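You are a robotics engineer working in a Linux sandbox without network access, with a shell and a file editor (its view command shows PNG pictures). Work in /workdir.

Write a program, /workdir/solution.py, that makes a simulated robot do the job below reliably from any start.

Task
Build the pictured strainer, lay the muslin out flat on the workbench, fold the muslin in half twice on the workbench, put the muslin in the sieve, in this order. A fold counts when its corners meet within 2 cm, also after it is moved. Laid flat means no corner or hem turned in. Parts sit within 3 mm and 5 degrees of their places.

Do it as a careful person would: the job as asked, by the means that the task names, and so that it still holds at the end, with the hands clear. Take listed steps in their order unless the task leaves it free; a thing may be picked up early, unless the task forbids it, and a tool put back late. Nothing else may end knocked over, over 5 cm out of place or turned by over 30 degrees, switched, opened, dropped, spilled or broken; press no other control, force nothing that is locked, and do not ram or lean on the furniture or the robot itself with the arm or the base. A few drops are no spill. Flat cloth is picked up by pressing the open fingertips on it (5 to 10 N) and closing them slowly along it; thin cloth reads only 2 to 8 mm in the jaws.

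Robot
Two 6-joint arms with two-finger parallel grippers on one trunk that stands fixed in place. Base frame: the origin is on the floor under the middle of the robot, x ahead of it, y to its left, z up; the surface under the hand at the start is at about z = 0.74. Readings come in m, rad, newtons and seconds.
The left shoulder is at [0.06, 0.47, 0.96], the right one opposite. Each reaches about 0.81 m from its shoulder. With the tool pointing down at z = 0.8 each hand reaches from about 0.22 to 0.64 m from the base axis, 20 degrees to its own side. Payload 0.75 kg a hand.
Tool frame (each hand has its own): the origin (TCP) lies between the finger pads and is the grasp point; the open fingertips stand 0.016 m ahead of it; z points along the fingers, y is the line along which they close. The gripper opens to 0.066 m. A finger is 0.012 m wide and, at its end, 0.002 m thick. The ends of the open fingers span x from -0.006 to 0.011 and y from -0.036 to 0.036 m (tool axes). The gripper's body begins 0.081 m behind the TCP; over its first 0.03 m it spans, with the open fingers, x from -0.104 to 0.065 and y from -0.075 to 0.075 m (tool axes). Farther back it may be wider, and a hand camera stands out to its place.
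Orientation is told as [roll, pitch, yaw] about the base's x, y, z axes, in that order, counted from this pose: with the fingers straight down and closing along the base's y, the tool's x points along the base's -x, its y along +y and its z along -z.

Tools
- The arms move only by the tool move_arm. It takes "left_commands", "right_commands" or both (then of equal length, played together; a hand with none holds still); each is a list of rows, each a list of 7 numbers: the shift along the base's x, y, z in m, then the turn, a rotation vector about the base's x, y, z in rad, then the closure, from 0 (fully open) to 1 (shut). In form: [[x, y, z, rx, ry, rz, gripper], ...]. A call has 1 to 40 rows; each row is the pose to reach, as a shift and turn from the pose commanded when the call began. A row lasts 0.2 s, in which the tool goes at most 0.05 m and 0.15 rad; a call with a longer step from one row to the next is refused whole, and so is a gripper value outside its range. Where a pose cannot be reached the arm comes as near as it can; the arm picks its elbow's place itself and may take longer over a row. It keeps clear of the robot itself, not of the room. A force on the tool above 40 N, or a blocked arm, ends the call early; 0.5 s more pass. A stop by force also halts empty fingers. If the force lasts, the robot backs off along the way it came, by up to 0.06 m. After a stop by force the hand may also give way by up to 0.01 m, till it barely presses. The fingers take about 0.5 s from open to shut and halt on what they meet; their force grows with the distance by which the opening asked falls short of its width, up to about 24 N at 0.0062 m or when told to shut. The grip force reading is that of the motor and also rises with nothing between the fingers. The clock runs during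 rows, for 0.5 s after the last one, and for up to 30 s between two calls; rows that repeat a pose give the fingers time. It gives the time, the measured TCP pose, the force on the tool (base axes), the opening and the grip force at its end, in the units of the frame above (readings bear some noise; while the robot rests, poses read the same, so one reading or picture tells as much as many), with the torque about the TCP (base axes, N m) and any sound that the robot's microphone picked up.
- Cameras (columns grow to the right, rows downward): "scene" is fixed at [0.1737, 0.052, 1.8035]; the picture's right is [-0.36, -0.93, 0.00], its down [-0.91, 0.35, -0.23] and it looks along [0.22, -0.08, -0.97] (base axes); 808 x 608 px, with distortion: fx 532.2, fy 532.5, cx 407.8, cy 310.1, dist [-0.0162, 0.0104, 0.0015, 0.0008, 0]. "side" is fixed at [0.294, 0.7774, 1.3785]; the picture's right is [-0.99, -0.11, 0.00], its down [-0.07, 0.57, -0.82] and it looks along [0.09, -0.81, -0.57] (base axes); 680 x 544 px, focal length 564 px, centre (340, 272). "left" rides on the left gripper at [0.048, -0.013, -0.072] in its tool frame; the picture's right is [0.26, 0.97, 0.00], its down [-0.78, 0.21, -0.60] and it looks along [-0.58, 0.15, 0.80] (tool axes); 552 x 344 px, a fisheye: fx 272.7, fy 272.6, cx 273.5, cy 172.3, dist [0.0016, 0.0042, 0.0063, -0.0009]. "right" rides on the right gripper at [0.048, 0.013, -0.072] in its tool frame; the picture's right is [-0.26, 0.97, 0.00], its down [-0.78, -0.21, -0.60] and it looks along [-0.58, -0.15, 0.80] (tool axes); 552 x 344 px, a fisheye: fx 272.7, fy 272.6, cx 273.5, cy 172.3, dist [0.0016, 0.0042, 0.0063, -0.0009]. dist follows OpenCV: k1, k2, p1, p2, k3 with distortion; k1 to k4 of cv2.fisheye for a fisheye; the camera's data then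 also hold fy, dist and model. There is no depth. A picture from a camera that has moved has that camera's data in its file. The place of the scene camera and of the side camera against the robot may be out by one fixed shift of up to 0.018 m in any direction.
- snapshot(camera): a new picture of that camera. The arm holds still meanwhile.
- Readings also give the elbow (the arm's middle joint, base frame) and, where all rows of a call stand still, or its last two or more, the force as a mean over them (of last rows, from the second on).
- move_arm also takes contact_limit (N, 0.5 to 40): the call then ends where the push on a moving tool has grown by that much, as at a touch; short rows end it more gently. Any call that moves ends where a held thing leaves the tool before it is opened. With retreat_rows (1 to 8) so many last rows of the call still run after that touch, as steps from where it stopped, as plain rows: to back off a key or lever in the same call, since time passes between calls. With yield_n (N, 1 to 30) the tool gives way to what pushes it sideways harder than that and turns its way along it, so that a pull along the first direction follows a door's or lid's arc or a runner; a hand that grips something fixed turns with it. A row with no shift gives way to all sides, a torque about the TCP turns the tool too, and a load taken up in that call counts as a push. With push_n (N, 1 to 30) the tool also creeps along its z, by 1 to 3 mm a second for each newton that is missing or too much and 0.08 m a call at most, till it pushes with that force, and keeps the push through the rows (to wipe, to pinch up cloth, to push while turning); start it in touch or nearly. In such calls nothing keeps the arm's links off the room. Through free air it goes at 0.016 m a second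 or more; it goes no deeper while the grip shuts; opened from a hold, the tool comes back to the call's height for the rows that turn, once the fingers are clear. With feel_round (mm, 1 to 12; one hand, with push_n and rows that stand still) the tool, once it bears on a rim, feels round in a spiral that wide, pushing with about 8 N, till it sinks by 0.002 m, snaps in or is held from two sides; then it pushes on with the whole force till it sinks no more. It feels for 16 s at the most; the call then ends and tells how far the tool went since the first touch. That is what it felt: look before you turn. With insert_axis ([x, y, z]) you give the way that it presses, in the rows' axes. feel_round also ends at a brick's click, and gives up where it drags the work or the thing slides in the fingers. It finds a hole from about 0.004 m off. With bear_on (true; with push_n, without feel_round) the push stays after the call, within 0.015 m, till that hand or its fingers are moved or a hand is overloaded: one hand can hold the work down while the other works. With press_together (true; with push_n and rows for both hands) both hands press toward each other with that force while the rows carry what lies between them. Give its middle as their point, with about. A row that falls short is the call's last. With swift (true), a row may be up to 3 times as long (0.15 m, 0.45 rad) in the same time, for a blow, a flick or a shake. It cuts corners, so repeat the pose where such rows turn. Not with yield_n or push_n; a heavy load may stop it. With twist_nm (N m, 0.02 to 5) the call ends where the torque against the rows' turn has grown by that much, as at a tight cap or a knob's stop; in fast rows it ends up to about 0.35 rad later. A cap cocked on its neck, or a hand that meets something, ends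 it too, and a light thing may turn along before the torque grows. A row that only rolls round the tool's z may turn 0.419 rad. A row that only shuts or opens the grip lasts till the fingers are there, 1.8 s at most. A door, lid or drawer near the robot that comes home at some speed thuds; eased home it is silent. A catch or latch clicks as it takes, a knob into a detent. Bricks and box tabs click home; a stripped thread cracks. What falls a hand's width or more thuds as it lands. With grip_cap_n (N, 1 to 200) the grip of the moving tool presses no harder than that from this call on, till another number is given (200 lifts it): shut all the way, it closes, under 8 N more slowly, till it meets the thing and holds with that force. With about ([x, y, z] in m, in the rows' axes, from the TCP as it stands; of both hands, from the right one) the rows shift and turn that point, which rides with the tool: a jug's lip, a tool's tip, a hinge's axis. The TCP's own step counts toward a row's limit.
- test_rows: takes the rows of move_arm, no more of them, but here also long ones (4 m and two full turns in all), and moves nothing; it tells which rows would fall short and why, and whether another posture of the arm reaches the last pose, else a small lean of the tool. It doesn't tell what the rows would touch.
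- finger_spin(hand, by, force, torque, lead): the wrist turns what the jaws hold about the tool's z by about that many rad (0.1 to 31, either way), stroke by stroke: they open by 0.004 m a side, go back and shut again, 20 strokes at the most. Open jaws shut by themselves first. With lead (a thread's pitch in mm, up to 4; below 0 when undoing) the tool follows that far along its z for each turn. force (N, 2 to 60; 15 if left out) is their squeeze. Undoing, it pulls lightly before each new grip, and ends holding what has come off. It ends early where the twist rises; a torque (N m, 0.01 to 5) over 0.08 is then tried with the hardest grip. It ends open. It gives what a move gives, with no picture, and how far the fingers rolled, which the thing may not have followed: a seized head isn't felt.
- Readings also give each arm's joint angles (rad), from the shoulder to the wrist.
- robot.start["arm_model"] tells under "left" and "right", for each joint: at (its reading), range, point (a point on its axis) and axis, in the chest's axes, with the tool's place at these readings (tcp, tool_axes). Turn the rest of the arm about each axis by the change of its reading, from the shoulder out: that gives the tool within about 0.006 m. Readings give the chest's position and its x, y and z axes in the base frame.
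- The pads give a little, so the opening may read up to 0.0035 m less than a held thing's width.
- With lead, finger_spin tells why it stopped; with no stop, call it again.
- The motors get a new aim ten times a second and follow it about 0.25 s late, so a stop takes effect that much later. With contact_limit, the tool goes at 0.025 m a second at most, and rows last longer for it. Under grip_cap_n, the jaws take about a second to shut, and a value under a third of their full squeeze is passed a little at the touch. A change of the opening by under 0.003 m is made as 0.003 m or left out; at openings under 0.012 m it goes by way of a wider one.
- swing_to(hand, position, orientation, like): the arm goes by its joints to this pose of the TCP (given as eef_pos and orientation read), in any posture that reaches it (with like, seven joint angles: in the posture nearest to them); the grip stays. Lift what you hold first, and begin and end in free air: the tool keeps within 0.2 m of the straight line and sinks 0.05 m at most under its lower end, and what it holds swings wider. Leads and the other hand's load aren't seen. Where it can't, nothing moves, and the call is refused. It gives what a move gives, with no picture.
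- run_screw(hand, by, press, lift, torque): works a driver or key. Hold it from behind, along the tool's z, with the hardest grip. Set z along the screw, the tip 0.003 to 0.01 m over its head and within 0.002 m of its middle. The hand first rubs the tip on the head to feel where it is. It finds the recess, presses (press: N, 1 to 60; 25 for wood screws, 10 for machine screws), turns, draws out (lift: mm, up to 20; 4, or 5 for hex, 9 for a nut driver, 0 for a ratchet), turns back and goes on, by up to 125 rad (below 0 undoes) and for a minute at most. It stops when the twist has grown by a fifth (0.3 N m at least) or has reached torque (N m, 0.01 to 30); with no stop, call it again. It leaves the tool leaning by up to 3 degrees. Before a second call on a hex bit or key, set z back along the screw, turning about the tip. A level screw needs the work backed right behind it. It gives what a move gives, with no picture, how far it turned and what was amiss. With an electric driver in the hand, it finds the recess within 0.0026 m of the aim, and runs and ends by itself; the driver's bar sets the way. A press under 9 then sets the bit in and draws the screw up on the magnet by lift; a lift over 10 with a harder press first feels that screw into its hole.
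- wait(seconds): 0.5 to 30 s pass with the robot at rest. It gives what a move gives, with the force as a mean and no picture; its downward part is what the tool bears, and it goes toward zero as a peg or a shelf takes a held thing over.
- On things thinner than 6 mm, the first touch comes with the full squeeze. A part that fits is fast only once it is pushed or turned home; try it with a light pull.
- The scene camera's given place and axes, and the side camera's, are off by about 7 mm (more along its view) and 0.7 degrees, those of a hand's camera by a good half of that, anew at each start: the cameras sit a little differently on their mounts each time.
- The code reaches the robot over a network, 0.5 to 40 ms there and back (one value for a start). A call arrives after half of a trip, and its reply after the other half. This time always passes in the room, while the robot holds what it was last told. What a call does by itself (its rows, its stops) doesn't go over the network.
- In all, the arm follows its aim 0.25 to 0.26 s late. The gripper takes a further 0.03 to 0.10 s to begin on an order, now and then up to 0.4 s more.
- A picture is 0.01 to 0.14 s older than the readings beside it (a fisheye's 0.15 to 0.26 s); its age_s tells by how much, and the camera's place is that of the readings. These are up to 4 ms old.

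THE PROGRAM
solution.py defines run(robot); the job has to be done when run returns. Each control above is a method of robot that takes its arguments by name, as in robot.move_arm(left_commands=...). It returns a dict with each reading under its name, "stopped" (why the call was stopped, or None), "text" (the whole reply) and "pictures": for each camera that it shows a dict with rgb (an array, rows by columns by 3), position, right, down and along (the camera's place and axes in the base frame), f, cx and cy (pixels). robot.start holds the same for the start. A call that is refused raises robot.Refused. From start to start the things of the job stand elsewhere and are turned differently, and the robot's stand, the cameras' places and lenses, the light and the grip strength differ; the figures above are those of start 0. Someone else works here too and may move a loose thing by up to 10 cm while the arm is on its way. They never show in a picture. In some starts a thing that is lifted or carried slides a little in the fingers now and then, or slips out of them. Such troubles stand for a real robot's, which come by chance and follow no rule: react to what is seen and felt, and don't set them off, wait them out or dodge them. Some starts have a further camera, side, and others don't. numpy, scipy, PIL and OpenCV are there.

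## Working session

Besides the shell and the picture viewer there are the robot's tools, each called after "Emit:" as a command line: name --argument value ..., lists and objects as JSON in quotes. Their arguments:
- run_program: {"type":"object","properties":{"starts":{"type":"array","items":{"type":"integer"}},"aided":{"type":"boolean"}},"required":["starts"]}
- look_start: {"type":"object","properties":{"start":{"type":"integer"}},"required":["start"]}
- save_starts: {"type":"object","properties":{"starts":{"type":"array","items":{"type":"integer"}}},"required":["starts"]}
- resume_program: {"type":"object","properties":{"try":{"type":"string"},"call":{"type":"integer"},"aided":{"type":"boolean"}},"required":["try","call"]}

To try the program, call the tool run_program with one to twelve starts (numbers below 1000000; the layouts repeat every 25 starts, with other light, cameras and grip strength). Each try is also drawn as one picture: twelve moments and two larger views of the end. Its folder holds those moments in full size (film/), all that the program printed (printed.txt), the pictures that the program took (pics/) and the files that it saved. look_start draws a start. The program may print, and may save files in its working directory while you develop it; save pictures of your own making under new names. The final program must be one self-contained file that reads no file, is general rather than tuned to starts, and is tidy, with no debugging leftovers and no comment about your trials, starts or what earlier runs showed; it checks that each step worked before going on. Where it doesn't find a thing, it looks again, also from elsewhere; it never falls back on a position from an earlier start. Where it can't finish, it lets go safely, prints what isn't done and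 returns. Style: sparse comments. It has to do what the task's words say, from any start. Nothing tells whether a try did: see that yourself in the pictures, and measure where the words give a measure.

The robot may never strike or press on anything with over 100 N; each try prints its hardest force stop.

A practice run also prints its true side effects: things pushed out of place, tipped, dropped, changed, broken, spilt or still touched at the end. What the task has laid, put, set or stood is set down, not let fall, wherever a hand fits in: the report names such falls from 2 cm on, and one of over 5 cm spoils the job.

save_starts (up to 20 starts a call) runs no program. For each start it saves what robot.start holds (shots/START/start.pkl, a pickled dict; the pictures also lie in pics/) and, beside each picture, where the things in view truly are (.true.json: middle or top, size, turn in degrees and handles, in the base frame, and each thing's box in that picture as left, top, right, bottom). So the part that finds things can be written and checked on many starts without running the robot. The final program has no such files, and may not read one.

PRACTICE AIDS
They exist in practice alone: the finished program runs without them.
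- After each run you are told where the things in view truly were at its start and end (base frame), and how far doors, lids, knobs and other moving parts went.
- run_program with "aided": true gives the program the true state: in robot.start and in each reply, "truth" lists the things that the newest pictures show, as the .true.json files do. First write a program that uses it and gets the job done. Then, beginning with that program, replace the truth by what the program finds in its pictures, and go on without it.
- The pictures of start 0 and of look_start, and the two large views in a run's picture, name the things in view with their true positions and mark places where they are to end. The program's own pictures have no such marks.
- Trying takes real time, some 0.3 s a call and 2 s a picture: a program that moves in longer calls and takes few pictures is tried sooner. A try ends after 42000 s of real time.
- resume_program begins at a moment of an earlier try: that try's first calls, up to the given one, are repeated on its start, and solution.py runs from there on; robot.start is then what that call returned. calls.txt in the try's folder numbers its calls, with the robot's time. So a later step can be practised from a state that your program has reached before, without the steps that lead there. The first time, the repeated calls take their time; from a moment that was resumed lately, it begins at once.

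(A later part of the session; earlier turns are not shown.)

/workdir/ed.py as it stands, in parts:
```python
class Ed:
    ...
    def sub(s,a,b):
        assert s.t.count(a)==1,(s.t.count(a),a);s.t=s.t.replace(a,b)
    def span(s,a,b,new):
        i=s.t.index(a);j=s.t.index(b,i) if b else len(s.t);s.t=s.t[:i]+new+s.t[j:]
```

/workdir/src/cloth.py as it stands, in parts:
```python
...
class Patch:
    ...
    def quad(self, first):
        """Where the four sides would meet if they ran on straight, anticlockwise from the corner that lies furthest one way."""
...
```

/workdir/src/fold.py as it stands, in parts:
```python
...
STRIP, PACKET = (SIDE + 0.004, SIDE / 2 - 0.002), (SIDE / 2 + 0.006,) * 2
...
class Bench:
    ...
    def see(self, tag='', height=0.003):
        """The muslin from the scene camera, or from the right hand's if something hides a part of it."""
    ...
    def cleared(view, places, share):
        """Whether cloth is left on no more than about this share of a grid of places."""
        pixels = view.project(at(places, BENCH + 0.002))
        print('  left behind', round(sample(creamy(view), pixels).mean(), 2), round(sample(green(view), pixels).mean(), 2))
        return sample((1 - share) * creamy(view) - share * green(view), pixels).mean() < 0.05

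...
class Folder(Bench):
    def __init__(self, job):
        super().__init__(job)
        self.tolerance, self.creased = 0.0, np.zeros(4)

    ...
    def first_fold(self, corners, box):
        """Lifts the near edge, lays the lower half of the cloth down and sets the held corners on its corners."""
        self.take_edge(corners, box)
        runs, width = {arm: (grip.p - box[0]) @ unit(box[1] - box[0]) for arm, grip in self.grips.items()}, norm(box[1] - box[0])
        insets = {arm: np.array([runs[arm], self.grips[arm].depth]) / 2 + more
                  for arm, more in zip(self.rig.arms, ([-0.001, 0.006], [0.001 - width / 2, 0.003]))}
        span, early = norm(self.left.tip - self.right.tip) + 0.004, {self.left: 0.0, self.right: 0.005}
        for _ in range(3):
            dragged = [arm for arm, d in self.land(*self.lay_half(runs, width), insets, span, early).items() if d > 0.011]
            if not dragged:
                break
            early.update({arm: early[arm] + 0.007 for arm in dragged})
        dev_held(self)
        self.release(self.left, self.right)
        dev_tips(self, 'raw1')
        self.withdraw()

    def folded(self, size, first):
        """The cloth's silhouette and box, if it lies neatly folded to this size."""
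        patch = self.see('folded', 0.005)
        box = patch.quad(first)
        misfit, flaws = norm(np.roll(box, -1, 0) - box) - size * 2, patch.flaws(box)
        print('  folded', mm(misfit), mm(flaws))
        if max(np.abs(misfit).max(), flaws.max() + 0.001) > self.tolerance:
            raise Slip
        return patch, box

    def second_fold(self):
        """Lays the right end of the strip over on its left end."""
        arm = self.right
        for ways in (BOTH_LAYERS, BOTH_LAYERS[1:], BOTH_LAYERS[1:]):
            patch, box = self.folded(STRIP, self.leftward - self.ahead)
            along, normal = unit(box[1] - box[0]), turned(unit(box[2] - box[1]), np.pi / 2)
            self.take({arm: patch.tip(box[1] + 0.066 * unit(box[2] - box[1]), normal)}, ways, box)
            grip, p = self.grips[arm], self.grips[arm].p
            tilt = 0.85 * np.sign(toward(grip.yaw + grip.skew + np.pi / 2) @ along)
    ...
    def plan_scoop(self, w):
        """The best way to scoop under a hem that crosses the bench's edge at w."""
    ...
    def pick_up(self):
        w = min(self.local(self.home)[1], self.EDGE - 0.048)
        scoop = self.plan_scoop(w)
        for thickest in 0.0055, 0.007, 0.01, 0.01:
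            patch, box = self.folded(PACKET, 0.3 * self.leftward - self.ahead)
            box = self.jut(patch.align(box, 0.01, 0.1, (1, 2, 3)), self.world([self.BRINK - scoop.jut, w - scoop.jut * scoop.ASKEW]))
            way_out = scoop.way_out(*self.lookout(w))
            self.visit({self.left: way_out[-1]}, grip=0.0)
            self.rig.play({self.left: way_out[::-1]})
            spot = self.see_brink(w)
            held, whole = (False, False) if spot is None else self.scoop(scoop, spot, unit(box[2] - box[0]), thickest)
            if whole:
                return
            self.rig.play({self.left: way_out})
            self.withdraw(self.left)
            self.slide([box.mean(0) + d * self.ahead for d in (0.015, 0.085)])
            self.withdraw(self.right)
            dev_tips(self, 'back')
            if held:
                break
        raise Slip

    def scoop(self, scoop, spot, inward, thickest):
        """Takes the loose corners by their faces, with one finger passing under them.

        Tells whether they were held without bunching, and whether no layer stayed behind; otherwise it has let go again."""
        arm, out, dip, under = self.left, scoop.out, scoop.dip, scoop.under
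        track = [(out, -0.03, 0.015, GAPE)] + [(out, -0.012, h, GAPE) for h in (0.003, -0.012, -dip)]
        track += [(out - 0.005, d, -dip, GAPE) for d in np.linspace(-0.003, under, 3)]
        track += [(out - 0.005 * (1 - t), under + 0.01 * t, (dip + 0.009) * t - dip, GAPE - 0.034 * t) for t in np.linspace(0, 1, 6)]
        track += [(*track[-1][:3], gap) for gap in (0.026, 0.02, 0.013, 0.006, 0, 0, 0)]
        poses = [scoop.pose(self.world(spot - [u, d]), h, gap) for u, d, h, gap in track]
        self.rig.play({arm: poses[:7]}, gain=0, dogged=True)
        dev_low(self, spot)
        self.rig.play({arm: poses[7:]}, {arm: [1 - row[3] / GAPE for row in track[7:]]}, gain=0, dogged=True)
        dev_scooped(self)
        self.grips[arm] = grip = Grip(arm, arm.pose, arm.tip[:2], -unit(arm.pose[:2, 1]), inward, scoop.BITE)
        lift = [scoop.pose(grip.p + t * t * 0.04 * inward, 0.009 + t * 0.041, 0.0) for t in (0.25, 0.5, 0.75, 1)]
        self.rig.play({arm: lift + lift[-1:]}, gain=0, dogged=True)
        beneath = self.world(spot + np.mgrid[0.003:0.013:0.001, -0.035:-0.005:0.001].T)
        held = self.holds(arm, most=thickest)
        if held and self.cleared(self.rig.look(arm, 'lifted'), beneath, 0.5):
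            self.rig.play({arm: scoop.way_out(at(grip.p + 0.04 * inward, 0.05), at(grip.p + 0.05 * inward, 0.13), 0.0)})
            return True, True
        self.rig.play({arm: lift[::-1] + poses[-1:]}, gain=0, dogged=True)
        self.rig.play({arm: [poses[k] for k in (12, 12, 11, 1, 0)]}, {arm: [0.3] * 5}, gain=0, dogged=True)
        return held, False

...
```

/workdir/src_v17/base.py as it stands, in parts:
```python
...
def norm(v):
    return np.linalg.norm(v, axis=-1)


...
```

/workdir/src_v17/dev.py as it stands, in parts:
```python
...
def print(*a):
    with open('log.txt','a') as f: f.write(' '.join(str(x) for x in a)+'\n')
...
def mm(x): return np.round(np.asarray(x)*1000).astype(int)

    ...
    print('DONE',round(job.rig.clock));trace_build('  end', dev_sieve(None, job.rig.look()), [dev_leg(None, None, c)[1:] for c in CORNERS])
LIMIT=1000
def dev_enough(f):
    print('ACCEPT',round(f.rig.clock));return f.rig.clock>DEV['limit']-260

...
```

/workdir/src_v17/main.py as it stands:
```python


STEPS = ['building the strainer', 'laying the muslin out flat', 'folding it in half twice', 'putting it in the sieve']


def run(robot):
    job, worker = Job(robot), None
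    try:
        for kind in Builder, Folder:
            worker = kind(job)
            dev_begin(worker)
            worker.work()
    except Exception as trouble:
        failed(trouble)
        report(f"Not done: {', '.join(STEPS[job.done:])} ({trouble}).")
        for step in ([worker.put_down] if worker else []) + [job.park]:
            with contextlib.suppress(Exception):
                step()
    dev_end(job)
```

```bash
cd /workdir && cat > e3.py <<'EOF'
from ed import *
with Ed('fold.py') as e:
    e.sub("([-0.001, 0.006], [0.001","([-0.001, 0.008], [0.001")
    e.span("    def folded(self, size, first):","    def second_fold(self):",'''    def folded(self, size, first):
        """The cloth's silhouette and box, if it lies neatly folded to this size; a strip's right end has yet to be smoothed."""
        patch = self.see('folded', 0.005)
        box = patch.quad(first)
        misfit, flaws = norm(np.roll(box, -1, 0) - box) - size * 2, patch.flaws(box)
        print('  folded', mm(misfit), mm(flaws))
        if size == STRIP:
            faults = np.r_[np.abs(misfit) - 0.002, flaws - 0.009, flaws[0] - 0.7 * flaws[1]]
        else:
            faults = np.r_[np.abs(misfit), flaws + 0.001]
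        if faults.max() > self.tolerance:
            raise Slip
        return patch, box

''')
    e.sub("self.tolerance, self.creased = 0.0, np.zeros(4)","self.tolerance, self.creased, self.stance = 0.0, np.zeros(4), None")
    e.sub("        scoop = self.plan_scoop(w)\n","        scoop = self.stance = self.stance or self.plan_scoop(w)\n")
    e.sub("if held and self.cleared(","if held and arm.width > 0.0021 and self.cleared(")
EOF
python3 e3.py; ./mk.sh src/dev.py src/main.py; python3 t96.py 084 | cut -c1-150; grep -h -A3 "scooped" runs/08[1-4]*/log.txt | grep "scooped\|left behind" | cut -c1-110 | sort -k2 -n | grep scooped | head -20
```

```text
084_150 | 0/9z7 7/7z8 3/1z1 7/12z14 | H0 half 0,0 ld 1,7 off 1,7,0,3 land 0,-1,-2,0 | r1 -19,-5,-4,14 z 8,4 | -1,-10,7,-4 8,0,0,0 # 121
084_150 | 4/7z2 4/7z1 0/1z2 6/12z14 | H0 half 2,0 ld 2,7 off 0,7,1,1 land 3,0,-8,-3 | r1 2,-3,10,12 z 2,3 | 0,5,7,5 0,0,0,1 # 178
084_150 | 6/5z13 5/14z13 9/13z16 12/10z1 | H0 half 15,11 ld 15,24 off 7,7,-5,7 land 0,0,-2,-4 | r1 24,18,20,-1 z 13,14 | -3,-1,8,11 17,0,0,0 # 268
084_151 | 3/3z1 2/6z11 3/5z1 9/9z10 | H0 half 1,0 ld -8,-1 off 1,-1,5,-4 land 0,0,-2,-2 | r1 9,2,-6,8 z 3,12 | -1,3,5,-2 0,0,0,1 # 116
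084_151 | 3/6z5 8/15z19 2/5z1 5/5z9 | H1 half 0,0 ld 10,3 off 3,2,4,-4 land -1,-1,0,-1 | r1 -2,0,6,15 z 9,20 | -7,5,2,0 0,0,0,0 # 161
084_153 | 2/3z6 4/13z15 4/1z1 10/19z7 | H0 half 2,0 ld 0,3 off 3,8,1,2 land 1,1,-3,-5 | r1 -4,-5,-2,7 z 9,19 | -2,5,6,3 0,0,0,3 # 115
084_153 | 3/6z1 4/5z2 12/30z16 7/5z1 | H0 half 0,6 ld 5,13 off 1,4,-4,9 land -2,0,0,0 | r1 6,-5,5,-5 z 15,14 | -1,5,6,5 0,3,0,0 # 213
084_154 | 2/3z6 6/14z22 4/7z3 9/7z1 | H1 half 0,25 ld 3,1 off 11,-1,6,-3 land 0,0,0,0 | r1 -7,1,-6,9 z 10,13 | -2,5,3,0 0,0,0,9 # 108
084_154 | 8/4z22 -1/8z5 3/2z3 12/18z1 | H0 half 6,25 ld 3,-3 off 19,-12,2,1 land 0,0,2,1 | r1 0,-10,3,4 z 27,16 | -1,8,1,-3 4,0,0,0 # 163
084_154 | 7/9z15 3/6z5 -1/3z3 7/7z1 | H0 half 6,24 ld -3,1 off 19,-7,-1,1 land 0,0,-1,0 | r1 -11,1,1,6 z 20,2 | -3,2,7,1 4,6,0,0 # 191
084_156 | 5/2z12 4/8z3 6/8z1 7/7z4 | H0 half 0,1 ld -6,1 off 0,7,-2,-3 land -1,1,-2,-4 | r1 -3,1,3,12 z 9,13 | 0,3,3,3 0,0,0,0 # 107
084_156 | 1/11z5 7/16z11 1/3z1 1/10z3 | H0 half 0,2 ld -13,-3 off 2,7,6,0 land -2,0,-1,0 | r1 -1,1,-3,21 z 1,10 | -3,7,3,-4 0,9,0,0 # 142
084_156 | 0/10z1 9/22z9 1/4z1 -1/9z4 | H0 half 0,0 ld -6,7 off 2,6,4,3 land -1,0,-3,-5 | r1 2,2,2,26 z 6,12 | -6,0,6,6 0,0,2,6 # 169
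084_156 | 1/12z2 14/23z20 4/11z2 10/5z2 | H2 half 6,2 ld -12,5 off 1,7,4,5 land 0,0,-18,-12 | r1 9,2,36,18 z 6,11 |   # 287
084_159 | 5/3z3 11/7z9 5/5z1 6/2z10 | H1 half 0,1 ld 22,7 off 4,0,11,-6 land -3,-1,0,0 | r1 8,-20,-2,-3 z 2,15 | 0,3,0,-14 0,0,0,1 # 115
084_159 | 4/4z5 3/3z1 1/6z4 16/35z16 | H0 half 12,0 ld 11,5 off 2,3,5,-1 land 1,0,0,0 | r1 -20,-6,8,2 z 1,2 | 4,4,4,5 12,5,4,0 # 199
084_159 | -1/3z1 7/8z1 2/4z7 9/12z16 | H1 half 8,0 ld 5,-3 off 2,1,0,0 land -3,0,0,0 | r1 13,-5,7,10 z 16,4 | -7,8,8,-6 7,0,5,5 # 227
084_159 | 1/4z1 7/9z1 3/5z1 3/13z17 | H1 half 4,0 ld 6,0 off 3,3,1,1 land 2,1,0,0 | r1 5,-2,-5,-3 z 2,1 | -2,8,7,-1 7,0,0,0 # 254
084_163 | 4/1z5 5/6z4 4/5z1 9/5z10 | H0 half 1,0 ld 11,13 off 4,4,2,-1 land 0,-3,-1,-1 | r1 12,4,-1,8 z 7,14 | -1,4,5,6 0,0,0,0 # 107
084_163 | 6/6z4 5/3z2 10/14z9 3/5z4 | H0 half 0,2 ld 0,12 off 3,5,5,-1 land 0,-2,0,1 | r1 10,-6,-7,20 z 10,18 | 0,0,4,6 0,1,0,1 # 192
084_165 | 7/13z1 8/11z10 6/6z1 7/9z3 | H1 half 21,0 ld 8,-7 off 2,9,-3,4 land 1,0,1,0 | r1 -9,1,-6,12 z 3,11 | -3,4,6,-3 0,5,0,0 # 104
084_165 | 6/5z10 6/14z1 1/2z1 5/4z1 | H0 half 2,0 ld 0,-2 off -4,4,-3,3 land 3,0,0,0 | r1 6,-7,11,7 z 18,4 | -2,4,5,2 2,0,0,0 # 179
084_166 | 6/2z1 10/7z16 4/5z1 6/4z1 | H0 half 7,0 ld 13,8 off 8,-2,3,-5 land 0,0,0,0 | r1 -2,-1,0,3 z 4,7 | 0,2,3,4 13,12,0,0 # 103
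084_166 | 3/2z1 5/3z4 6/4z1 5/5z1 | H0 half 3,1 ld 10,-2 off 3,2,2,-6 land 0,0,0,2 | r1 4,4,-3,17 z 7,19 | -5,1,4,6 0,0,0,0 # 128
084_166 | 13/29z1 -1/8z13 3/4z3 4/3z2 | H0 half 13,0 ld 2,-5 off 4,-1,1,-4 land -10,1,9,0 | r1 39,-15,-5,3 z 1,10 | -5,7,7,-1 15,0,5,1 # 249
084_169 | -1/5z5 8/14z2 5/5z1 8/5z14 | H0 half 1,0 ld 18,25 off 2,2,3,0 land -1,1,-1,-1 | r1 -2,2,-2,6 z 3,5 | -4,2,5,6 16,13,0,0 # 101
084_169 | 1/4z1 5/7z4 1/1z1 6/8z11 | H0 half 1,0 ld 19,16 off 3,5,3,-1 land 0,-1,1,-2 | r1 -2,-3,4,4 z 1,4 | -1,4,4,3 7,9,0,0 # 128
084_169 | 5/1z3 3/1z5 1/4z1 8/7z10 | H0 half 2,2 ld 13,20 off 4,5,3,0 land 1,-2,0,0 | r1 -4,0,-7,11 z 3,7 | 1,4,2,1 1,1,0,0 # 155
084_169 | 5/2z1 6/10z9 4/5z1 6/6z10 | H0 half 4,5 ld 24,17 off 3,5,4,-3 land -1,2,0,0 | r1 0,-4,-2,2 z 2,4 | -1,4,2,3 8,14,0,3 # 194
084_169 | 9/9z1 9/12z1 5/1z1 4/2z10 | H0 half 0,4 ld 17,30 off 3,4,4,-1 land -1,1,0,2 | r1 5,3,-4,11 z 1,1 | 0,2,5,-11 0,7,0,0 # 231
084_169 | 3/17z1 10/21z2 1/1z1 3/3z12 | H0 half 0,0 ld 12,17 off 0,2,3,0 land -2,-1,-2,0 | r1 -1,-2,2,12 z 1,2 | 0,-4,6,-12 17,9,0,0 # 256
084_172 | 1/9z6 2/6z1 4/8z1 7/4z4 | H0 half 14,0 ld 1,1 off 10,-29,10,-25 land 0,0,0,0 | r1 -7,10,-10,13 z 11,1 | 6,-9,2,-2 0,6,0,0 # 108
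084_172 | 6/3z1 3/9z1 -1/9z1 6/2z15 | H2 half 17,8 ld -11,6 off -2,0,26,-16 land 2,0,-3,0 | r1 5,3,-3,6 z 1,4 | -3,-7,8,1 0,0,0,3 # 151
084_172 | 3/3z1 0/12z1 2/4z1 0/6z7 | H0 half 14,0 ld 6,-5 off 7,5,8,3 land -1,-2,1,2 | r1 7,1,-4,13 z 15,11 | 1,3,5,6 0,0,3,0 # 179
084_174 | 1/5z6 6/8z10 4/6z1 6/6z4 | H0 half 1,0 ld 15,17 off 3,3,-3,1 land 0,0,-1,-1 | r1 4,-6,3,13 z 2,14 | 7,6,2,-9 0,14,4,0 # 118
084_174 | 1/6z13 3/21z10 1/3z1 3/11z4 | H0 half 3,0 ld -2,11 off 0,7,-3,2 land 2,0,-3,-4 | r1 -1,-24,6,19 z 17,5 | 4,-2,10,-8 0,0,0,0 # 153
084_174 | 5/6z1 1/11z16 3/4z1 8/12z13 | H2 half 7,0 ld -3,6 off 3,7,-4,5 land 0,0,-1,-4 | r1 10,7,0,15 z 1,16 | 5,-1,6,6 3,0,1,1 # 201
084_174 | 6/5z1 3/8z3 3/6z1 1/6z8 | H0 half 10,0 ld 9,12 off 4,2,-3,4 land 3,0,1,0 | r1 0,0,-6,9 z 3,17 | -2,8,5,-2 0,0,4,0 # 240
  scooped 1.6 [-19  35 -29] [ -3   7 -43] [-16   4 -46] [-18   3 -39] # 137
  scooped 1.9 [-19  30 -11] [ -8   3 -31] [ -1   4 -32] [  0   0 -31] # 273
  scooped 2.0 [-25   7 -13] [-23  10 -33] [-13  -3 -43] [ -5  -2 -35] # 161
  scooped 2.1 [-16  22 -27] [ -1   3 -33] [ -2   0 -38] [  5  -1 -23] # 159
  scooped 2.1 [-18  24 -24] [ -3   0 -34] [ -6   1 -40] [  1  -2 -27] # 152
  scooped 2.1 [-25   7 -26] [  1   1 -34] [  2   0 -36] [  7  -1 -21] # 166
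  scooped 2.2 [-23  33 -19] [ -5  -2 -30] [ -6   0 -41] [  2  -4 -27] # 145
  scooped 2.3 [-19   4 -36] [ -5   0 -34] [ -8   2 -42] [ -1  -1 -29] # 144
  scooped 2.4 [ -4   4 -31] [ -8   1 -35] [-19   2 -35] [-14  -1 -34] # 194
  scooped 2.4 [-16  35 -17] [ -2  -2 -28] [ -4   1 -38] [  5  -3 -23] # 152
  scooped 2.4 [-17   1 -33] [  0  -1 -26] [ -4   0 -38] [  4  -4 -24] # 168
  scooped 2.5 [ -2   4 -36] [ -6   4 -42] [ -2   4 -45] [ -6  -1 -41] # 161
  scooped 2.5 [-13   1 -27] [  2   1 -27] [  2  -1 -20] [ -2  -3 -30] # 165
  scooped 2.7 [  0   6 -37] [ -6   6 -46] [ -6   6 -47] [ -5   1 -40] # 183
  scooped 2.7 [  1   1 -10] [-13   0 -28] [  4  -1 -29] [  1  -2 -24] # 226
  scooped 2.7 [ -5   1 -38] [ -8  -3 -36] [-15  -2 -41] [ -7  -5 -31] # 156
  scooped 2.7 [ -9   8 -39] [-15   8 -44] [-15   5 -26] [ -3   2 -40] # 202
  scooped 2.7 [-11   1 -36] [-16   0 -38] [ -7   1 -40] [ -5  -4 -36] # 145
  scooped 2.9 [ 7  1 -9] [  5   1 -21] [  8   1 -23] [  9  -3 -21] # 140
  scooped 3.1 [ -1   2 -39] [ -5   2 -39] [ -9   1 -43] [ -7  -4 -32] # 246
```

```bash
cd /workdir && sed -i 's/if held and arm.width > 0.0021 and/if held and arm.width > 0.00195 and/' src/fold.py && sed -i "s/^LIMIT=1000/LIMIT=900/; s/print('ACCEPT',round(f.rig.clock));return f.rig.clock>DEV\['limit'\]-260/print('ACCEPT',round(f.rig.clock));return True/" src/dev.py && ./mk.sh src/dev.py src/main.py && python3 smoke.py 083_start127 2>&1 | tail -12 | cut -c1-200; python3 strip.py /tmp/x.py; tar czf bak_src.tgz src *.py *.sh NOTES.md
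```

```text
built state spread pinch stretch hang state iron slide slide state pinch half half land held RAW1 folded pinch raised raised rolled left stub held2 RAW2 slide slide COMB shade shade WIPED slide FOLD2 
  SLIP folded state spread pinch stretch hang state iron slide slide state pinch half half land held RAW1 folded pinch raised raised rolled left stub held2 RAW2 slide slide COMB shade shade WIPED slid
lines 2550 unused []
undefined []
long 0
```

Emit:
run_program --starts '[177,180,182,183,185,186,187,189,192,193,195,198]' --aided true

```text
start 177: the program ran to its end; ended at 426 s after 388 calls; force stops 0; side effects: none; picture: runs/085_start177/film.png
truly, at the start (base frame, m): bamboo leg middle [0.392, 0.387, 0.81], turned 87.0 degrees; bamboo leg middle [0.389, 0.327, 0.81], turned 87.0 degrees; bamboo leg middle [0.385, 0.267, 0.81], turned 87.0 degrees; bamboo leg middle [0.382, 0.207, 0.81], turned 87.0 degrees; sieve middle [0.557, 0.467, 0.772], turned -93.0 degrees; muslin middle [0.46, -0.065, 0.761], its own corners [[0.55, -0.058, 0.748], [0.495, -0.015, 0.741], [0.384, -0.01, 0.741], [0.458, -0.168, 0.741]], 22% lying open; workbench top [0.637, -0.043, 0.74], turned 87.0 degrees; sieve top [0.557, 0.467, 0.772], turned 87.0 degrees; drip stand middle [0.543, 0.228, 0.771], turned -93.0 degrees; parts board middle [0.515, 0.35, 0.75], turned -93.0 degrees
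truly, at the end (base frame, m): bamboo leg middle [0.623, 0.128, 0.816], turned 122.0 degrees; bamboo leg middle [0.643, 0.303, 0.816], turned 99.0 degrees; bamboo leg middle [0.448, 0.148, 0.816], turned 76.0 degrees; bamboo leg middle [0.468, 0.323, 0.816], turned 58.0 degrees; sieve middle [0.558, 0.47, 0.772], turned -93.0 degrees; muslin middle [0.46, -0.065, 0.761], its own corners [[0.55, -0.058, 0.748], [0.495, -0.015, 0.741], [0.384, -0.01, 0.741], [0.458, -0.168, 0.741]], 22% lying open; workbench top [0.637, -0.043, 0.74], turned 87.0 degrees; sieve top [0.558, 0.47, 0.772], turned 87.0 degrees; yellow key middle [0.416, -0.666, 0.773], slid to -0.0 (shut 0.0, open 0.002); basket middle [0.397, -0.4, 0.765], turned -93.0 degrees; pouch middle [0.375, -0.774, 0.759]; small balance middle [0.496, -0.621, 0.772], turned -93.0 degrees
truly, parts that move: yellow key slides from 0 (shut) to 2 (open) mm: -0 at the start, -0 to -0 on the way, -0 at the end

start 180: the program ran to its end; ended at 661 s after 508 calls; force stops 0; side effects: none; picture: runs/085_start180/film.png
truly, at the start (base frame, m): bamboo leg middle [0.338, 0.324, 0.81], turned 89.0 degrees; bamboo leg middle [0.336, 0.264, 0.81], turned 89.0 degrees; bamboo leg middle [0.335, 0.204, 0.81], turned 89.0 degrees; bamboo leg middle [0.334, 0.144, 0.81], turned 89.0 degrees; sieve middle [0.551, 0.4, 0.772], turned 178.0 degrees; muslin middle [0.461, -0.12, 0.76], its own corners [[0.552, -0.113, 0.741], [0.5, -0.052, 0.741], [0.399, -0.062, 0.741], [0.477, -0.2, 0.741]], 21% lying open; workbench top [0.599, -0.096, 0.74], turned 89.0 degrees; sieve top [0.551, 0.4, 0.772], turned -2.0 degrees; drip stand middle [0.495, 0.171, 0.771], turned -91.0 degrees; parts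 board middle [0.462, 0.292, 0.75], turned -91.0 degrees
truly, at the end (base frame, m): bamboo leg middle [0.586, 0.085, 0.816], turned 159.0 degrees; bamboo leg middle [0.408, 0.26, 0.816], turned 98.0 degrees; bamboo leg middle [0.41, 0.084, 0.816], turned 83.0 degrees; sieve middle [0.498, 0.173, 0.883], turned -180.0 degrees; muslin middle [0.497, 0.171, 0.887], its own corners [[0.424, 0.222, 0.891], [0.428, 0.22, 0.898], [0.422, 0.222, 0.884], [0.423, 0.221, 0.89]], 26% lying open; workbench top [0.599, -0.096, 0.74], turned 89.0 degrees; sieve top [0.498, 0.173, 0.883], turned 90.0 degrees; basket middle [0.374, -0.462, 0.765], turned -91.0 degrees; parts board middle [0.462, 0.292, 0.75], turned -91.0 degrees; steel platter middle [0.549, -0.465, 0.752], turned -91.0 degrees; drip stand middle [0.497, 0.173, 0.771], turned -90.0 degrees; small balance middle [0.482, -0.679, 0.772], turned -91.0 degrees; yellow key middle [0.403, -0.727, 0.773], slid to -0.0 (shut 0.0, open 0.002)
truly, parts that move: yellow key slides from 0 (shut) to 2 (open) mm: -0 at the start, -0 to -0 on the way, -0 at the end

start 182: the program ran to its end; ended at 982 s after 639 calls; force stops 2, the hardest at 53 N; side effects: none; picture: runs/085_start182/film.png
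truly, at the start (base frame, m): bamboo leg middle [0.333, 0.177, 0.81], turned 92.0 degrees; bamboo leg middle [0.335, 0.117, 0.81], turned 92.0 degrees; bamboo leg middle [0.338, 0.057, 0.81], turned 92.0 degrees; bamboo leg middle [0.341, -0.003, 0.81], turned 92.0 degrees; sieve middle [0.527, 0.3, 0.772], turned -179.0 degrees; muslin middle [0.421, -0.257, 0.759], its own corners [[0.503, -0.301, 0.753], [0.475, -0.23, 0.741], [0.354, -0.194, 0.743], [0.378, -0.354, 0.741]], 24% lying open; workbench top [0.62, -0.226, 0.74], turned 92.0 degrees; sieve top [0.527, 0.3, 0.772], turned 1.0 degrees; drip stand middle [0.499, 0.034, 0.771], turned -88.0 degrees; parts board middle [0.459, 0.152, 0.75], turned -88.0 degrees
truly, at the end (base frame, m): bamboo leg middle [0.634, 0.177, 0.816], turned 154.0 degrees; bamboo leg middle [0.457, 0.178, 0.816], turned 96.0 degrees; bamboo leg middle [0.456, 0.002, 0.816], turned 80.0 degrees; sieve middle [0.546, 0.089, 0.883], turned 180.0 degrees; muslin middle [0.541, 0.09, 0.886], its own corners [[0.477, 0.149, 0.897], [0.476, 0.152, 0.888], [0.474, 0.149, 0.887], [0.477, 0.147, 0.889]], 25% lying open; workbench top [0.62, -0.226, 0.74], turned 92.0 degrees; sieve top [0.546, 0.089, 0.883], turned 90.0 degrees; basket middle [0.417, -0.605, 0.765], turned -88.0 degrees; parts board middle [0.459, 0.152, 0.75], turned -88.0 degrees; steel platter middle [0.592, -0.598, 0.752], turned -88.0 degrees; drip stand middle [0.545, 0.09, 0.771], turned -90.0 degrees; small balance middle [0.538, -0.815, 0.772], turned -88.0 degrees; yellow key middle [0.462, -0.869, 0.773], slid to -0.0 (shut 0.0, open 0.002)
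truly, parts that move: yellow key slides from 0 (shut) to 2 (open) mm: -0 at the start, -0 to -0 on the way, -0 at the end

start 183: the program ran to its end; ended at 510 s after 381 calls; force stops 2, the hardest at 45 N; side effects: none; picture: runs/085_start183/film.png
truly, at the start (base frame, m): bamboo leg middle [0.353, 0.195, 0.81], turned 87.0 degrees; bamboo leg middle [0.35, 0.135, 0.81], turned 87.0 degrees; bamboo leg middle [0.347, 0.075, 0.81], turned 87.0 degrees; bamboo leg middle [0.344, 0.015, 0.81], turned 87.0 degrees; sieve middle [0.571, 0.295, 0.772], turned -1.0 degrees; muslin middle [0.395, -0.225, 0.758], its own corners [[0.486, -0.234, 0.744], [0.445, -0.159, 0.741], [0.325, -0.15, 0.741], [0.392, -0.32, 0.741]], 24% lying open; workbench top [0.6, -0.234, 0.74], turned 87.0 degrees; sieve top [0.571, 0.295, 0.772], turned 179.0 degrees; basket middle [0.361, -0.592, 0.765], turned -93.0 degrees; steel platter middle [0.536, -0.601, 0.752], turned -93.0 degrees; drip stand middle [0.505, 0.036, 0.771], turned -93.0 degrees; parts board middle [0.477, 0.158, 0.75], turned -93.0 degrees
truly, at the end (base frame, m): bamboo leg middle [0.477, 0.184, 0.816], turned 92.0 degrees; bamboo leg middle [0.465, 0.008, 0.816], turned 74.0 degrees; bamboo leg middle [0.641, -0.004, 0.816], turned 64.0 degrees; sieve middle [0.56, 0.09, 0.883], turned -4.0 degrees; muslin middle [0.557, 0.09, 0.886], its own corners [[0.488, 0.149, 0.89], [0.495, 0.154, 0.884], [0.499, 0.157, 0.889], [0.504, 0.143, 0.887]], 27% lying open; workbench top [0.6, -0.234, 0.74], turned 87.0 degrees; sieve top [0.56, 0.09, 0.883], turned 86.0 degrees; basket middle [0.361, -0.592, 0.765], turned -93.0 degrees; parts board middle [0.477, 0.158, 0.75],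 turned -93.0 degrees; steel platter middle [0.536, -0.601, 0.752], turned -93.0 degrees; drip stand middle [0.559, 0.09, 0.771], turned -94.0 degrees; small balance middle [0.461, -0.813, 0.772], turned -93.0 degrees; yellow key middle [0.381, -0.858, 0.773], slid to -0.0 (shut 0.0, open 0.002)
truly, parts that move: yellow key slides from 0 (shut) to 2 (open) mm: -0 at the start, -0 to -0 on the way, -0 at the end

start 185: the program ran to its end; ended at 718 s after 596 calls; force stops 0; side effects: none; picture: runs/085_start185/film.png
truly, at the start (base frame, m): bamboo leg middle [0.309, 0.25, 0.81], turned 92.0 degrees; bamboo leg middle [0.311, 0.19, 0.81], turned 92.0 degrees; bamboo leg middle [0.313, 0.13, 0.81], turned 92.0 degrees; bamboo leg middle [0.315, 0.07, 0.81], turned 92.0 degrees; sieve middle [0.451, 0.341, 0.772], turned -172.0 degrees; muslin middle [0.468, -0.16, 0.757], its own corners [[0.566, -0.152, 0.741], [0.506, -0.091, 0.741], [0.41, -0.083, 0.742], [0.453, -0.269, 0.743]], 27% lying open; workbench top [0.592, -0.156, 0.74], turned 92.0 degrees; sieve top [0.451, 0.341, 0.772], turned 8.0 degrees; drip stand middle [0.474, 0.105, 0.771], turned -88.0 degrees; parts board middle [0.435, 0.224, 0.75], turned -88.0 degrees
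truly, at the end (base frame, m): bamboo leg middle [0.562, 0.025, 0.816], turned 152.0 degrees; bamboo leg middle [0.377, 0.192, 0.816], turned 102.0 degrees; bamboo leg middle [0.386, 0.017, 0.816], turned 85.0 degrees; sieve middle [0.47, 0.108, 0.883], turned -177.0 degrees; muslin middle [0.469, 0.095, 0.887], its own corners [[0.392, 0.139, 0.899], [0.396, 0.145, 0.888], [0.397, 0.149, 0.891], [0.404, 0.141, 0.889]], 27% lying open; workbench top [0.592, -0.156, 0.74], turned 92.0 degrees; sieve top [0.47, 0.108, 0.883], turned 93.0 degrees; basket middle [0.387, -0.533, 0.765], turned -88.0 degrees; parts board middle [0.435, 0.225, 0.75], turned -88.0 degrees; steel platter middle [0.562, -0.527, 0.752], turned -88.0 degrees; drip stand middle [0.469, 0.109, 0.771], turned -87.0 degrees; small balance middle [0.506, -0.744, 0.772], turned -88.0 degrees; yellow key middle [0.43, -0.797, 0.773], slid to -0.0 (shut 0.0, open 0.002)
truly, parts that move: yellow key slides from 0 (shut) to 2 (open) mm: -0 at the start, -0 to -0 on the way, -0 at the end

start 186: the program ran to its end; ended at 1085 s after 760 calls; force stops 4, the hardest at 54 N; side effects: none; picture: runs/085_start186/film.png
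truly, at the start (base frame, m): bamboo leg middle [0.335, 0.333, 0.81], turned 91.0 degrees; bamboo leg middle [0.336, 0.273, 0.81], turned 91.0 degrees; bamboo leg middle [0.337, 0.213, 0.81], turned 91.0 degrees; bamboo leg middle [0.338, 0.153, 0.81], turned 91.0 degrees; sieve middle [0.553, 0.444, 0.772], turned -10.0 degrees; muslin middle [0.397, -0.078, 0.762], its own corners [[0.46, -0.142, 0.754], [0.461, -0.054, 0.74], [0.344, 0.004, 0.742], [0.377, -0.147, 0.741]], 23% lying open; workbench top [0.61, -0.078, 0.74], turned 91.0 degrees; sieve top [0.553, 0.444, 0.772], turned 170.0 degrees; parts board middle [0.46, 0.305, 0.75], turned -89.0 degrees; drip stand middle [0.497, 0.186, 0.771], turned -89.0 degrees; basket middle [0.396, -0.451, 0.765], turned -89.0 degrees; leaflet middle [0.81, 0.253, 0.873], turned -94.0 degrees
truly, at the end (base frame, m): bamboo leg middle [0.585, 0.1, 0.817], turned 143.0 degrees; bamboo leg middle [0.585, 0.275, 0.816], turned 106.0 degrees; bamboo leg middle [0.409, 0.099, 0.816], turned 39.0 degrees; bamboo leg middle [0.409, 0.275, 0.816], turned 144.0 degrees; sieve middle [0.498, 0.187, 0.883], turned 0.0 degrees; muslin middle [0.373, -0.168, 0.745], its own corners [[0.329, -0.006, 0.752], [0.307, -0.237, 0.767], [0.523, -0.282, 0.745], [0.305, -0.235, 0.745]], 47% lying open; workbench top [0.61, -0.078, 0.74], turned 91.0 degrees; sieve top [0.498, 0.187, 0.883], turned 90.0 degrees; basket middle [0.396, -0.451, 0.765], turned -89.0 degrees; yellow key middle [0.433, -0.715, 0.773], slid to -0.0 (shut 0.0, open 0.002)
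truly, parts that move: yellow key slides from 0 (shut) to 2 (open) mm: -0 at the start, -0 to -0 on the way, -0 at the end

start 187: the program ran to its end; ended at 506 s after 397 calls; force stops 3, the hardest at 43 N; side effects: none; picture: runs/085_start187/film.png
truly, at the start (base frame, m): bamboo leg middle [0.353, 0.161, 0.81], turned 86.0 degrees; bamboo leg middle [0.348, 0.101, 0.81], turned 86.0 degrees; bamboo leg middle [0.344, 0.041, 0.81], turned 86.0 degrees; bamboo leg middle [0.339, -0.019, 0.81], turned 86.0 degrees; sieve middle [0.515, 0.276, 0.772], turned -7.0 degrees; muslin middle [0.388, -0.272, 0.76], its own corners [[0.469, -0.305, 0.743], [0.452, -0.231, 0.741], [0.343, -0.184, 0.741], [0.37, -0.362, 0.741]], 23% lying open; workbench top [0.589, -0.273, 0.74], turned 86.0 degrees; sieve top [0.515, 0.276, 0.772], turned 173.0 degrees; drip stand middle [0.501, -0.001, 0.771], turned -94.0 degrees; parts board middle [0.475, 0.121, 0.75], turned -94.0 degrees; basket middle [0.342, -0.626, 0.765], turned -94.0 degrees; leaflet middle [0.751, -0.092, 0.873], turned -93.0 degrees
truly, at the end (base frame, m): bamboo leg middle [0.475, 0.143, 0.816], turned 90.0 degrees; bamboo leg middle [0.459, -0.032, 0.816], turned 77.0 degrees; bamboo leg middle [0.634, -0.049, 0.816], turned 62.0 degrees; sieve middle [0.555, 0.046, 0.883], turned -5.0 degrees; muslin middle [0.551, 0.05, 0.887], its own corners [[0.485, 0.099, 0.906], [0.498, 0.096, 0.884], [0.486, 0.109, 0.902], [0.489, 0.096, 0.899]], 26% lying open; workbench top [0.589, -0.273, 0.74], turned 86.0 degrees; sieve top [0.555, 0.046, 0.883], turned 85.0 degrees; basket middle [0.342, -0.626, 0.765], turned -94.0 degrees; parts board middle [0.476, 0.122,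 0.75], turned -94.0 degrees; steel platter middle [0.517, -0.639, 0.752], turned -94.0 degrees; drip stand middle [0.555, 0.047, 0.771], turned -95.0 degrees; small balance middle [0.437, -0.849, 0.772], turned -94.0 degrees; yellow key middle [0.356, -0.892, 0.773], slid to -0.0 (shut 0.0, open 0.002)
truly, parts that move: yellow key slides from 0 (shut) to 2 (open) mm: -0 at the start, -0 to -0 on the way, -0 at the end

start 189: the program ran to its end; ended at 496 s after 364 calls; force stops 1, the hardest at 50 N; side effects: none; picture: runs/085_start189/film.png
truly, at the start (base frame, m): bamboo leg middle [0.344, 0.343, 0.81], turned 90.0 degrees; bamboo leg middle [0.344, 0.283, 0.81], turned 90.0 degrees; bamboo leg middle [0.345, 0.223, 0.81], turned 90.0 degrees; bamboo leg middle [0.345, 0.163, 0.81], turned 90.0 degrees; sieve middle [0.554, 0.442, 0.772], turned 98.0 degrees; muslin middle [0.503, -0.109, 0.758], its own corners [[0.584, -0.113, 0.741], [0.537, -0.061, 0.741], [0.456, -0.097, 0.741], [0.51, -0.166, 0.741]], 20% lying open; workbench top [0.616, -0.069, 0.74], turned 90.0 degrees; sieve top [0.554, 0.442, 0.772], turned -82.0 degrees; drip stand middle [0.505, 0.195, 0.771], turned -90.0 degrees; parts board middle [0.469, 0.314, 0.75], turned -90.0 degrees
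truly, at the end (base frame, m): bamboo leg middle [0.588, 0.288, 0.816], turned 105.0 degrees; bamboo leg middle [0.412, 0.285, 0.816], turned 104.0 degrees; bamboo leg middle [0.415, 0.109, 0.816], turned 92.0 degrees; sieve middle [0.502, 0.199, 0.883], turned 91.0 degrees; muslin middle [0.496, 0.202, 0.888], its own corners [[0.431, 0.253, 0.889], [0.447, 0.262, 0.884], [0.424, 0.267, 0.889], [0.471, 0.208, 0.887]], 26% lying open; workbench top [0.616, -0.069, 0.74], turned 90.0 degrees; sieve top [0.502, 0.199, 0.883], turned 91.0 degrees; basket middle [0.4, -0.441, 0.765], turned -90.0 degrees; parts board middle [0.469, 0.315, 0.75], turned -90.0 degrees; steel platter middle [0.575, -0.44, 0.752], turned -90.0 degrees; drip stand middle [0.502, 0.198, 0.771], turned -89.0 degrees; small balance middle [0.514, -0.655, 0.772], turned -90.0 degrees; yellow key middle [0.436, -0.706, 0.773], slid to -0.0 (shut 0.0, open 0.002)
truly, parts that move: yellow key slides from 0 (shut) to 2 (open) mm: -0 at the start, -0 to -0 on the way, -0 at the end

start 192: the program ran to its end; ended at 1130 s after 747 calls; force stops 0; side effects: none; picture: runs/085_start192/film.png
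truly, at the start (base frame, m): bamboo leg middle [0.315, 0.262, 0.81], turned 96.0 degrees; bamboo leg middle [0.322, 0.202, 0.81], turned 96.0 degrees; bamboo leg middle [0.328, 0.142, 0.81], turned 96.0 degrees; bamboo leg middle [0.335, 0.083, 0.81], turned 96.0 degrees; sieve middle [0.464, 0.369, 0.772], turned -84.0 degrees; muslin middle [0.534, -0.186, 0.759], its own corners [[0.625, -0.159, 0.745], [0.562, -0.109, 0.741], [0.444, -0.139, 0.742], [0.547, -0.252, 0.741]], 24% lying open; workbench top [0.629, -0.121, 0.74], turned 96.0 degrees; sieve top [0.464, 0.369, 0.772], turned 96.0 degrees; parts board middle [0.443, 0.246, 0.75], turned -84.0 degrees; drip stand middle [0.491, 0.13, 0.771], turned -84.0 degrees
truly, at the end (base frame, m): bamboo leg middle [0.586, 0.057, 0.816], turned 156.0 degrees; bamboo leg middle [0.389, 0.209, 0.816], turned 103.0 degrees; bamboo leg middle [0.411, 0.035, 0.816], turned 87.0 degrees; bamboo leg middle [0.564, 0.231, 0.816], turned 113.0 degrees; sieve middle [0.488, 0.133, 0.883], turned -83.0 degrees; muslin middle [0.468, -0.173, 0.742], its own corners [[0.357, -0.327, 0.744], [0.318, -0.077, 0.749], [0.573, -0.014, 0.748], [0.611, -0.273, 0.741]], 95% lying open; workbench top [0.629, -0.121, 0.74], turned 96.0 degrees; sieve top [0.488, 0.133, 0.883], turned 97.0 degrees; folded yellow t-shirt middle [0.4, 0.695, 0.769], turned -82.0 degrees; basket middle [0.453, -0.513, 0.765], turned -84.0 degrees; folded yellow t-shirt middle [0.417, 0.702, 0.749], turned -85.0 degrees
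truly, parts that move: yellow key slides from 0 (shut) to 2 (open) mm: -0 at the start, -0 to -0 on the way, -0 at the end

start 193: the program ran to its end; ended at 1131 s after 779 calls; force stops 0; side effects: none; picture: runs/085_start193/film.png
truly, at the start (base frame, m): bamboo leg middle [0.305, 0.212, 0.81], turned 92.0 degrees; bamboo leg middle [0.308, 0.152, 0.81], turned 92.0 degrees; bamboo leg middle [0.311, 0.092, 0.81], turned 92.0 degrees; bamboo leg middle [0.313, 0.032, 0.81], turned 92.0 degrees; sieve middle [0.461, 0.309, 0.772], turned -88.0 degrees; muslin middle [0.503, -0.208, 0.759], its own corners [[0.592, -0.267, 0.741], [0.567, -0.175, 0.741], [0.454, -0.118, 0.742], [0.482, -0.303, 0.741]], 27% lying open; workbench top [0.592, -0.191, 0.74], turned 92.0 degrees; sieve top [0.461, 0.309, 0.772], turned 92.0 degrees; drip stand middle [0.472, 0.069, 0.771], turned -88.0 degrees; parts board middle [0.432, 0.188, 0.75], turned -88.0 degrees; basket middle [0.389, -0.57, 0.765], turned -88.0 degrees
truly, at the end (base frame, m): bamboo leg middle [0.606, 0.206, 0.816], turned 98.0 degrees; bamboo leg middle [0.43, 0.206, 0.816], turned 99.0 degrees; bamboo leg middle [0.43, 0.03, 0.816], turned 80.0 degrees; bamboo leg middle [0.606, 0.03, 0.816], turned 70.0 degrees; sieve middle [0.518, 0.118, 0.883], turned -90.0 degrees; muslin middle [0.317, -0.276, 0.75], its own corners [[0.373, -0.25, 0.743], [0.315, -0.168, 0.753], [0.386, -0.289, 0.741], [0.337, -0.409, 0.753]], 28% lying open; workbench top [0.592, -0.191, 0.74], turned 92.0 degrees; sieve top [0.518, 0.118, 0.883], turned 90.0 degrees; basket middle [0.389, -0.57, 0.765], turned -88.0 degrees; folded yellow t-shirt middle [0.421, 0.639, 0.769], turned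 -86.0 degrees; folded yellow t-shirt middle [0.437, 0.644, 0.749], turned -89.0 degrees
truly, parts that move: yellow key slides from 0 (shut) to 2 (open) mm: -0 at the start, -0 to -0 on the way, -0 at the end

start 195: the program ran to its end; ended at 496 s after 386 calls; force stops 1, the hardest at 50 N; side effects: none; picture: runs/085_start195/film.png
truly, at the start (base frame, m): bamboo leg middle [0.342, 0.341, 0.81], turned 88.0 degrees; bamboo leg middle [0.34, 0.281, 0.81], turned 88.0 degrees; bamboo leg middle [0.337, 0.221, 0.81], turned 88.0 degrees; bamboo leg middle [0.335, 0.161, 0.81], turned 88.0 degrees; sieve middle [0.52, 0.44, 0.772], turned -18.0 degrees; muslin middle [0.433, -0.11, 0.761], its own corners [[0.531, -0.111, 0.741], [0.467, -0.068, 0.741], [0.349, -0.044, 0.741], [0.49, -0.167, 0.743]], 24% lying open; workbench top [0.594, -0.085, 0.74], turned 88.0 degrees; sieve top [0.52, 0.44, 0.772], turned 162.0 degrees; drip stand middle [0.496, 0.185, 0.771], turned -92.0 degrees; parts board middle [0.466, 0.306, 0.75], turned -92.0 degrees; basket middle [0.36, -0.445, 0.765], turned -92.0 degrees
truly, at the end (base frame, m): bamboo leg middle [0.591, 0.272, 0.816], turned 100.0 degrees; bamboo leg middle [0.416, 0.283, 0.816], turned 100.0 degrees; bamboo leg middle [0.405, 0.107, 0.816], turned 87.0 degrees; sieve middle [0.498, 0.19, 0.883], turned -3.0 degrees; muslin middle [0.494, 0.185, 0.886], its own corners [[0.44, 0.251, 0.897], [0.429, 0.251, 0.887], [0.433, 0.255, 0.892], [0.442, 0.253, 0.897]], 26% lying open; workbench top [0.594, -0.085, 0.74], turned 88.0 degrees; sieve top [0.498, 0.19, 0.883], turned 87.0 degrees; basket middle [0.36, -0.445, 0.765], turned -92.0 degrees; parts board middle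 [0.466, 0.306, 0.75], turned -92.0 degrees; steel platter middle [0.535, -0.452, 0.752], turned -92.0 degrees; drip stand middle [0.498, 0.189, 0.771], turned -94.0 degrees; small balance middle [0.463, -0.665, 0.772], turned -92.0 degrees; yellow key middle [0.383, -0.711, 0.773], slid to -0.0 (shut 0.0, open 0.002)
truly, parts that move: yellow key slides from 0 (shut) to 2 (open) mm: -0 at the start, -0 to -0 on the way, -0 at the end

start 198: the program ran to its end; ended at 887 s after 580 calls; force stops 0; side effects: none; picture: runs/085_start198/film.png
truly, at the start (base frame, m): bamboo leg middle [0.321, 0.281, 0.81], turned 97.0 degrees; bamboo leg middle [0.328, 0.222, 0.81], turned 97.0 degrees; bamboo leg middle [0.335, 0.162, 0.81], turned 97.0 degrees; bamboo leg middle [0.342, 0.102, 0.81], turned 97.0 degrees; sieve middle [0.47, 0.389, 0.772], turned -83.0 degrees; muslin middle [0.503, -0.126, 0.76], its own corners [[0.583, -0.156, 0.741], [0.558, -0.115, 0.741], [0.44, -0.078, 0.743], [0.501, -0.203, 0.741]], 23% lying open; workbench top [0.636, -0.1, 0.74], turned 97.0 degrees; sieve top [0.47, 0.389, 0.772], turned 97.0 degrees; drip stand middle [0.497, 0.151, 0.771], turned -83.0 degrees; parts board middle [0.449, 0.266, 0.75], turned -83.0 degrees
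truly, at the end (base frame, m): bamboo leg middle [0.592, 0.076, 0.816], turned 156.0 degrees; bamboo leg middle [0.398, 0.231, 0.816], turned 106.0 degrees; bamboo leg middle [0.418, 0.056, 0.816], turned 88.0 degrees; sieve middle [0.496, 0.153, 0.883], turned -84.0 degrees; muslin middle [0.502, 0.16, 0.887], its own corners [[0.431, 0.195, 0.896], [0.421, 0.205, 0.884], [0.422, 0.206, 0.892], [0.438, 0.21, 0.899]], 27% lying open; workbench top [0.636, -0.1, 0.74], turned 97.0 degrees; sieve top [0.496, 0.153, 0.883], turned 96.0 degrees; basket middle [0.46, -0.493, 0.765], turned -83.0 degrees; parts board middle [0.449, 0.266, 0.75], turned -83.0 degrees; steel platter middle [0.634, -0.473, 0.752], turned -83.0 degrees; drip stand middle [0.495, 0.153, 0.771], turned -84.0 degrees; small balance middle [0.596, -0.694, 0.772], turned -83.0 degrees; yellow key middle [0.524, -0.752, 0.773], slid to -0.0 (shut 0.0, open 0.002)
truly, parts that move: yellow key slides from 0 (shut) to 2 (open) mm: -0 at the start, -0 to -0 on the way, -0 at the end
```

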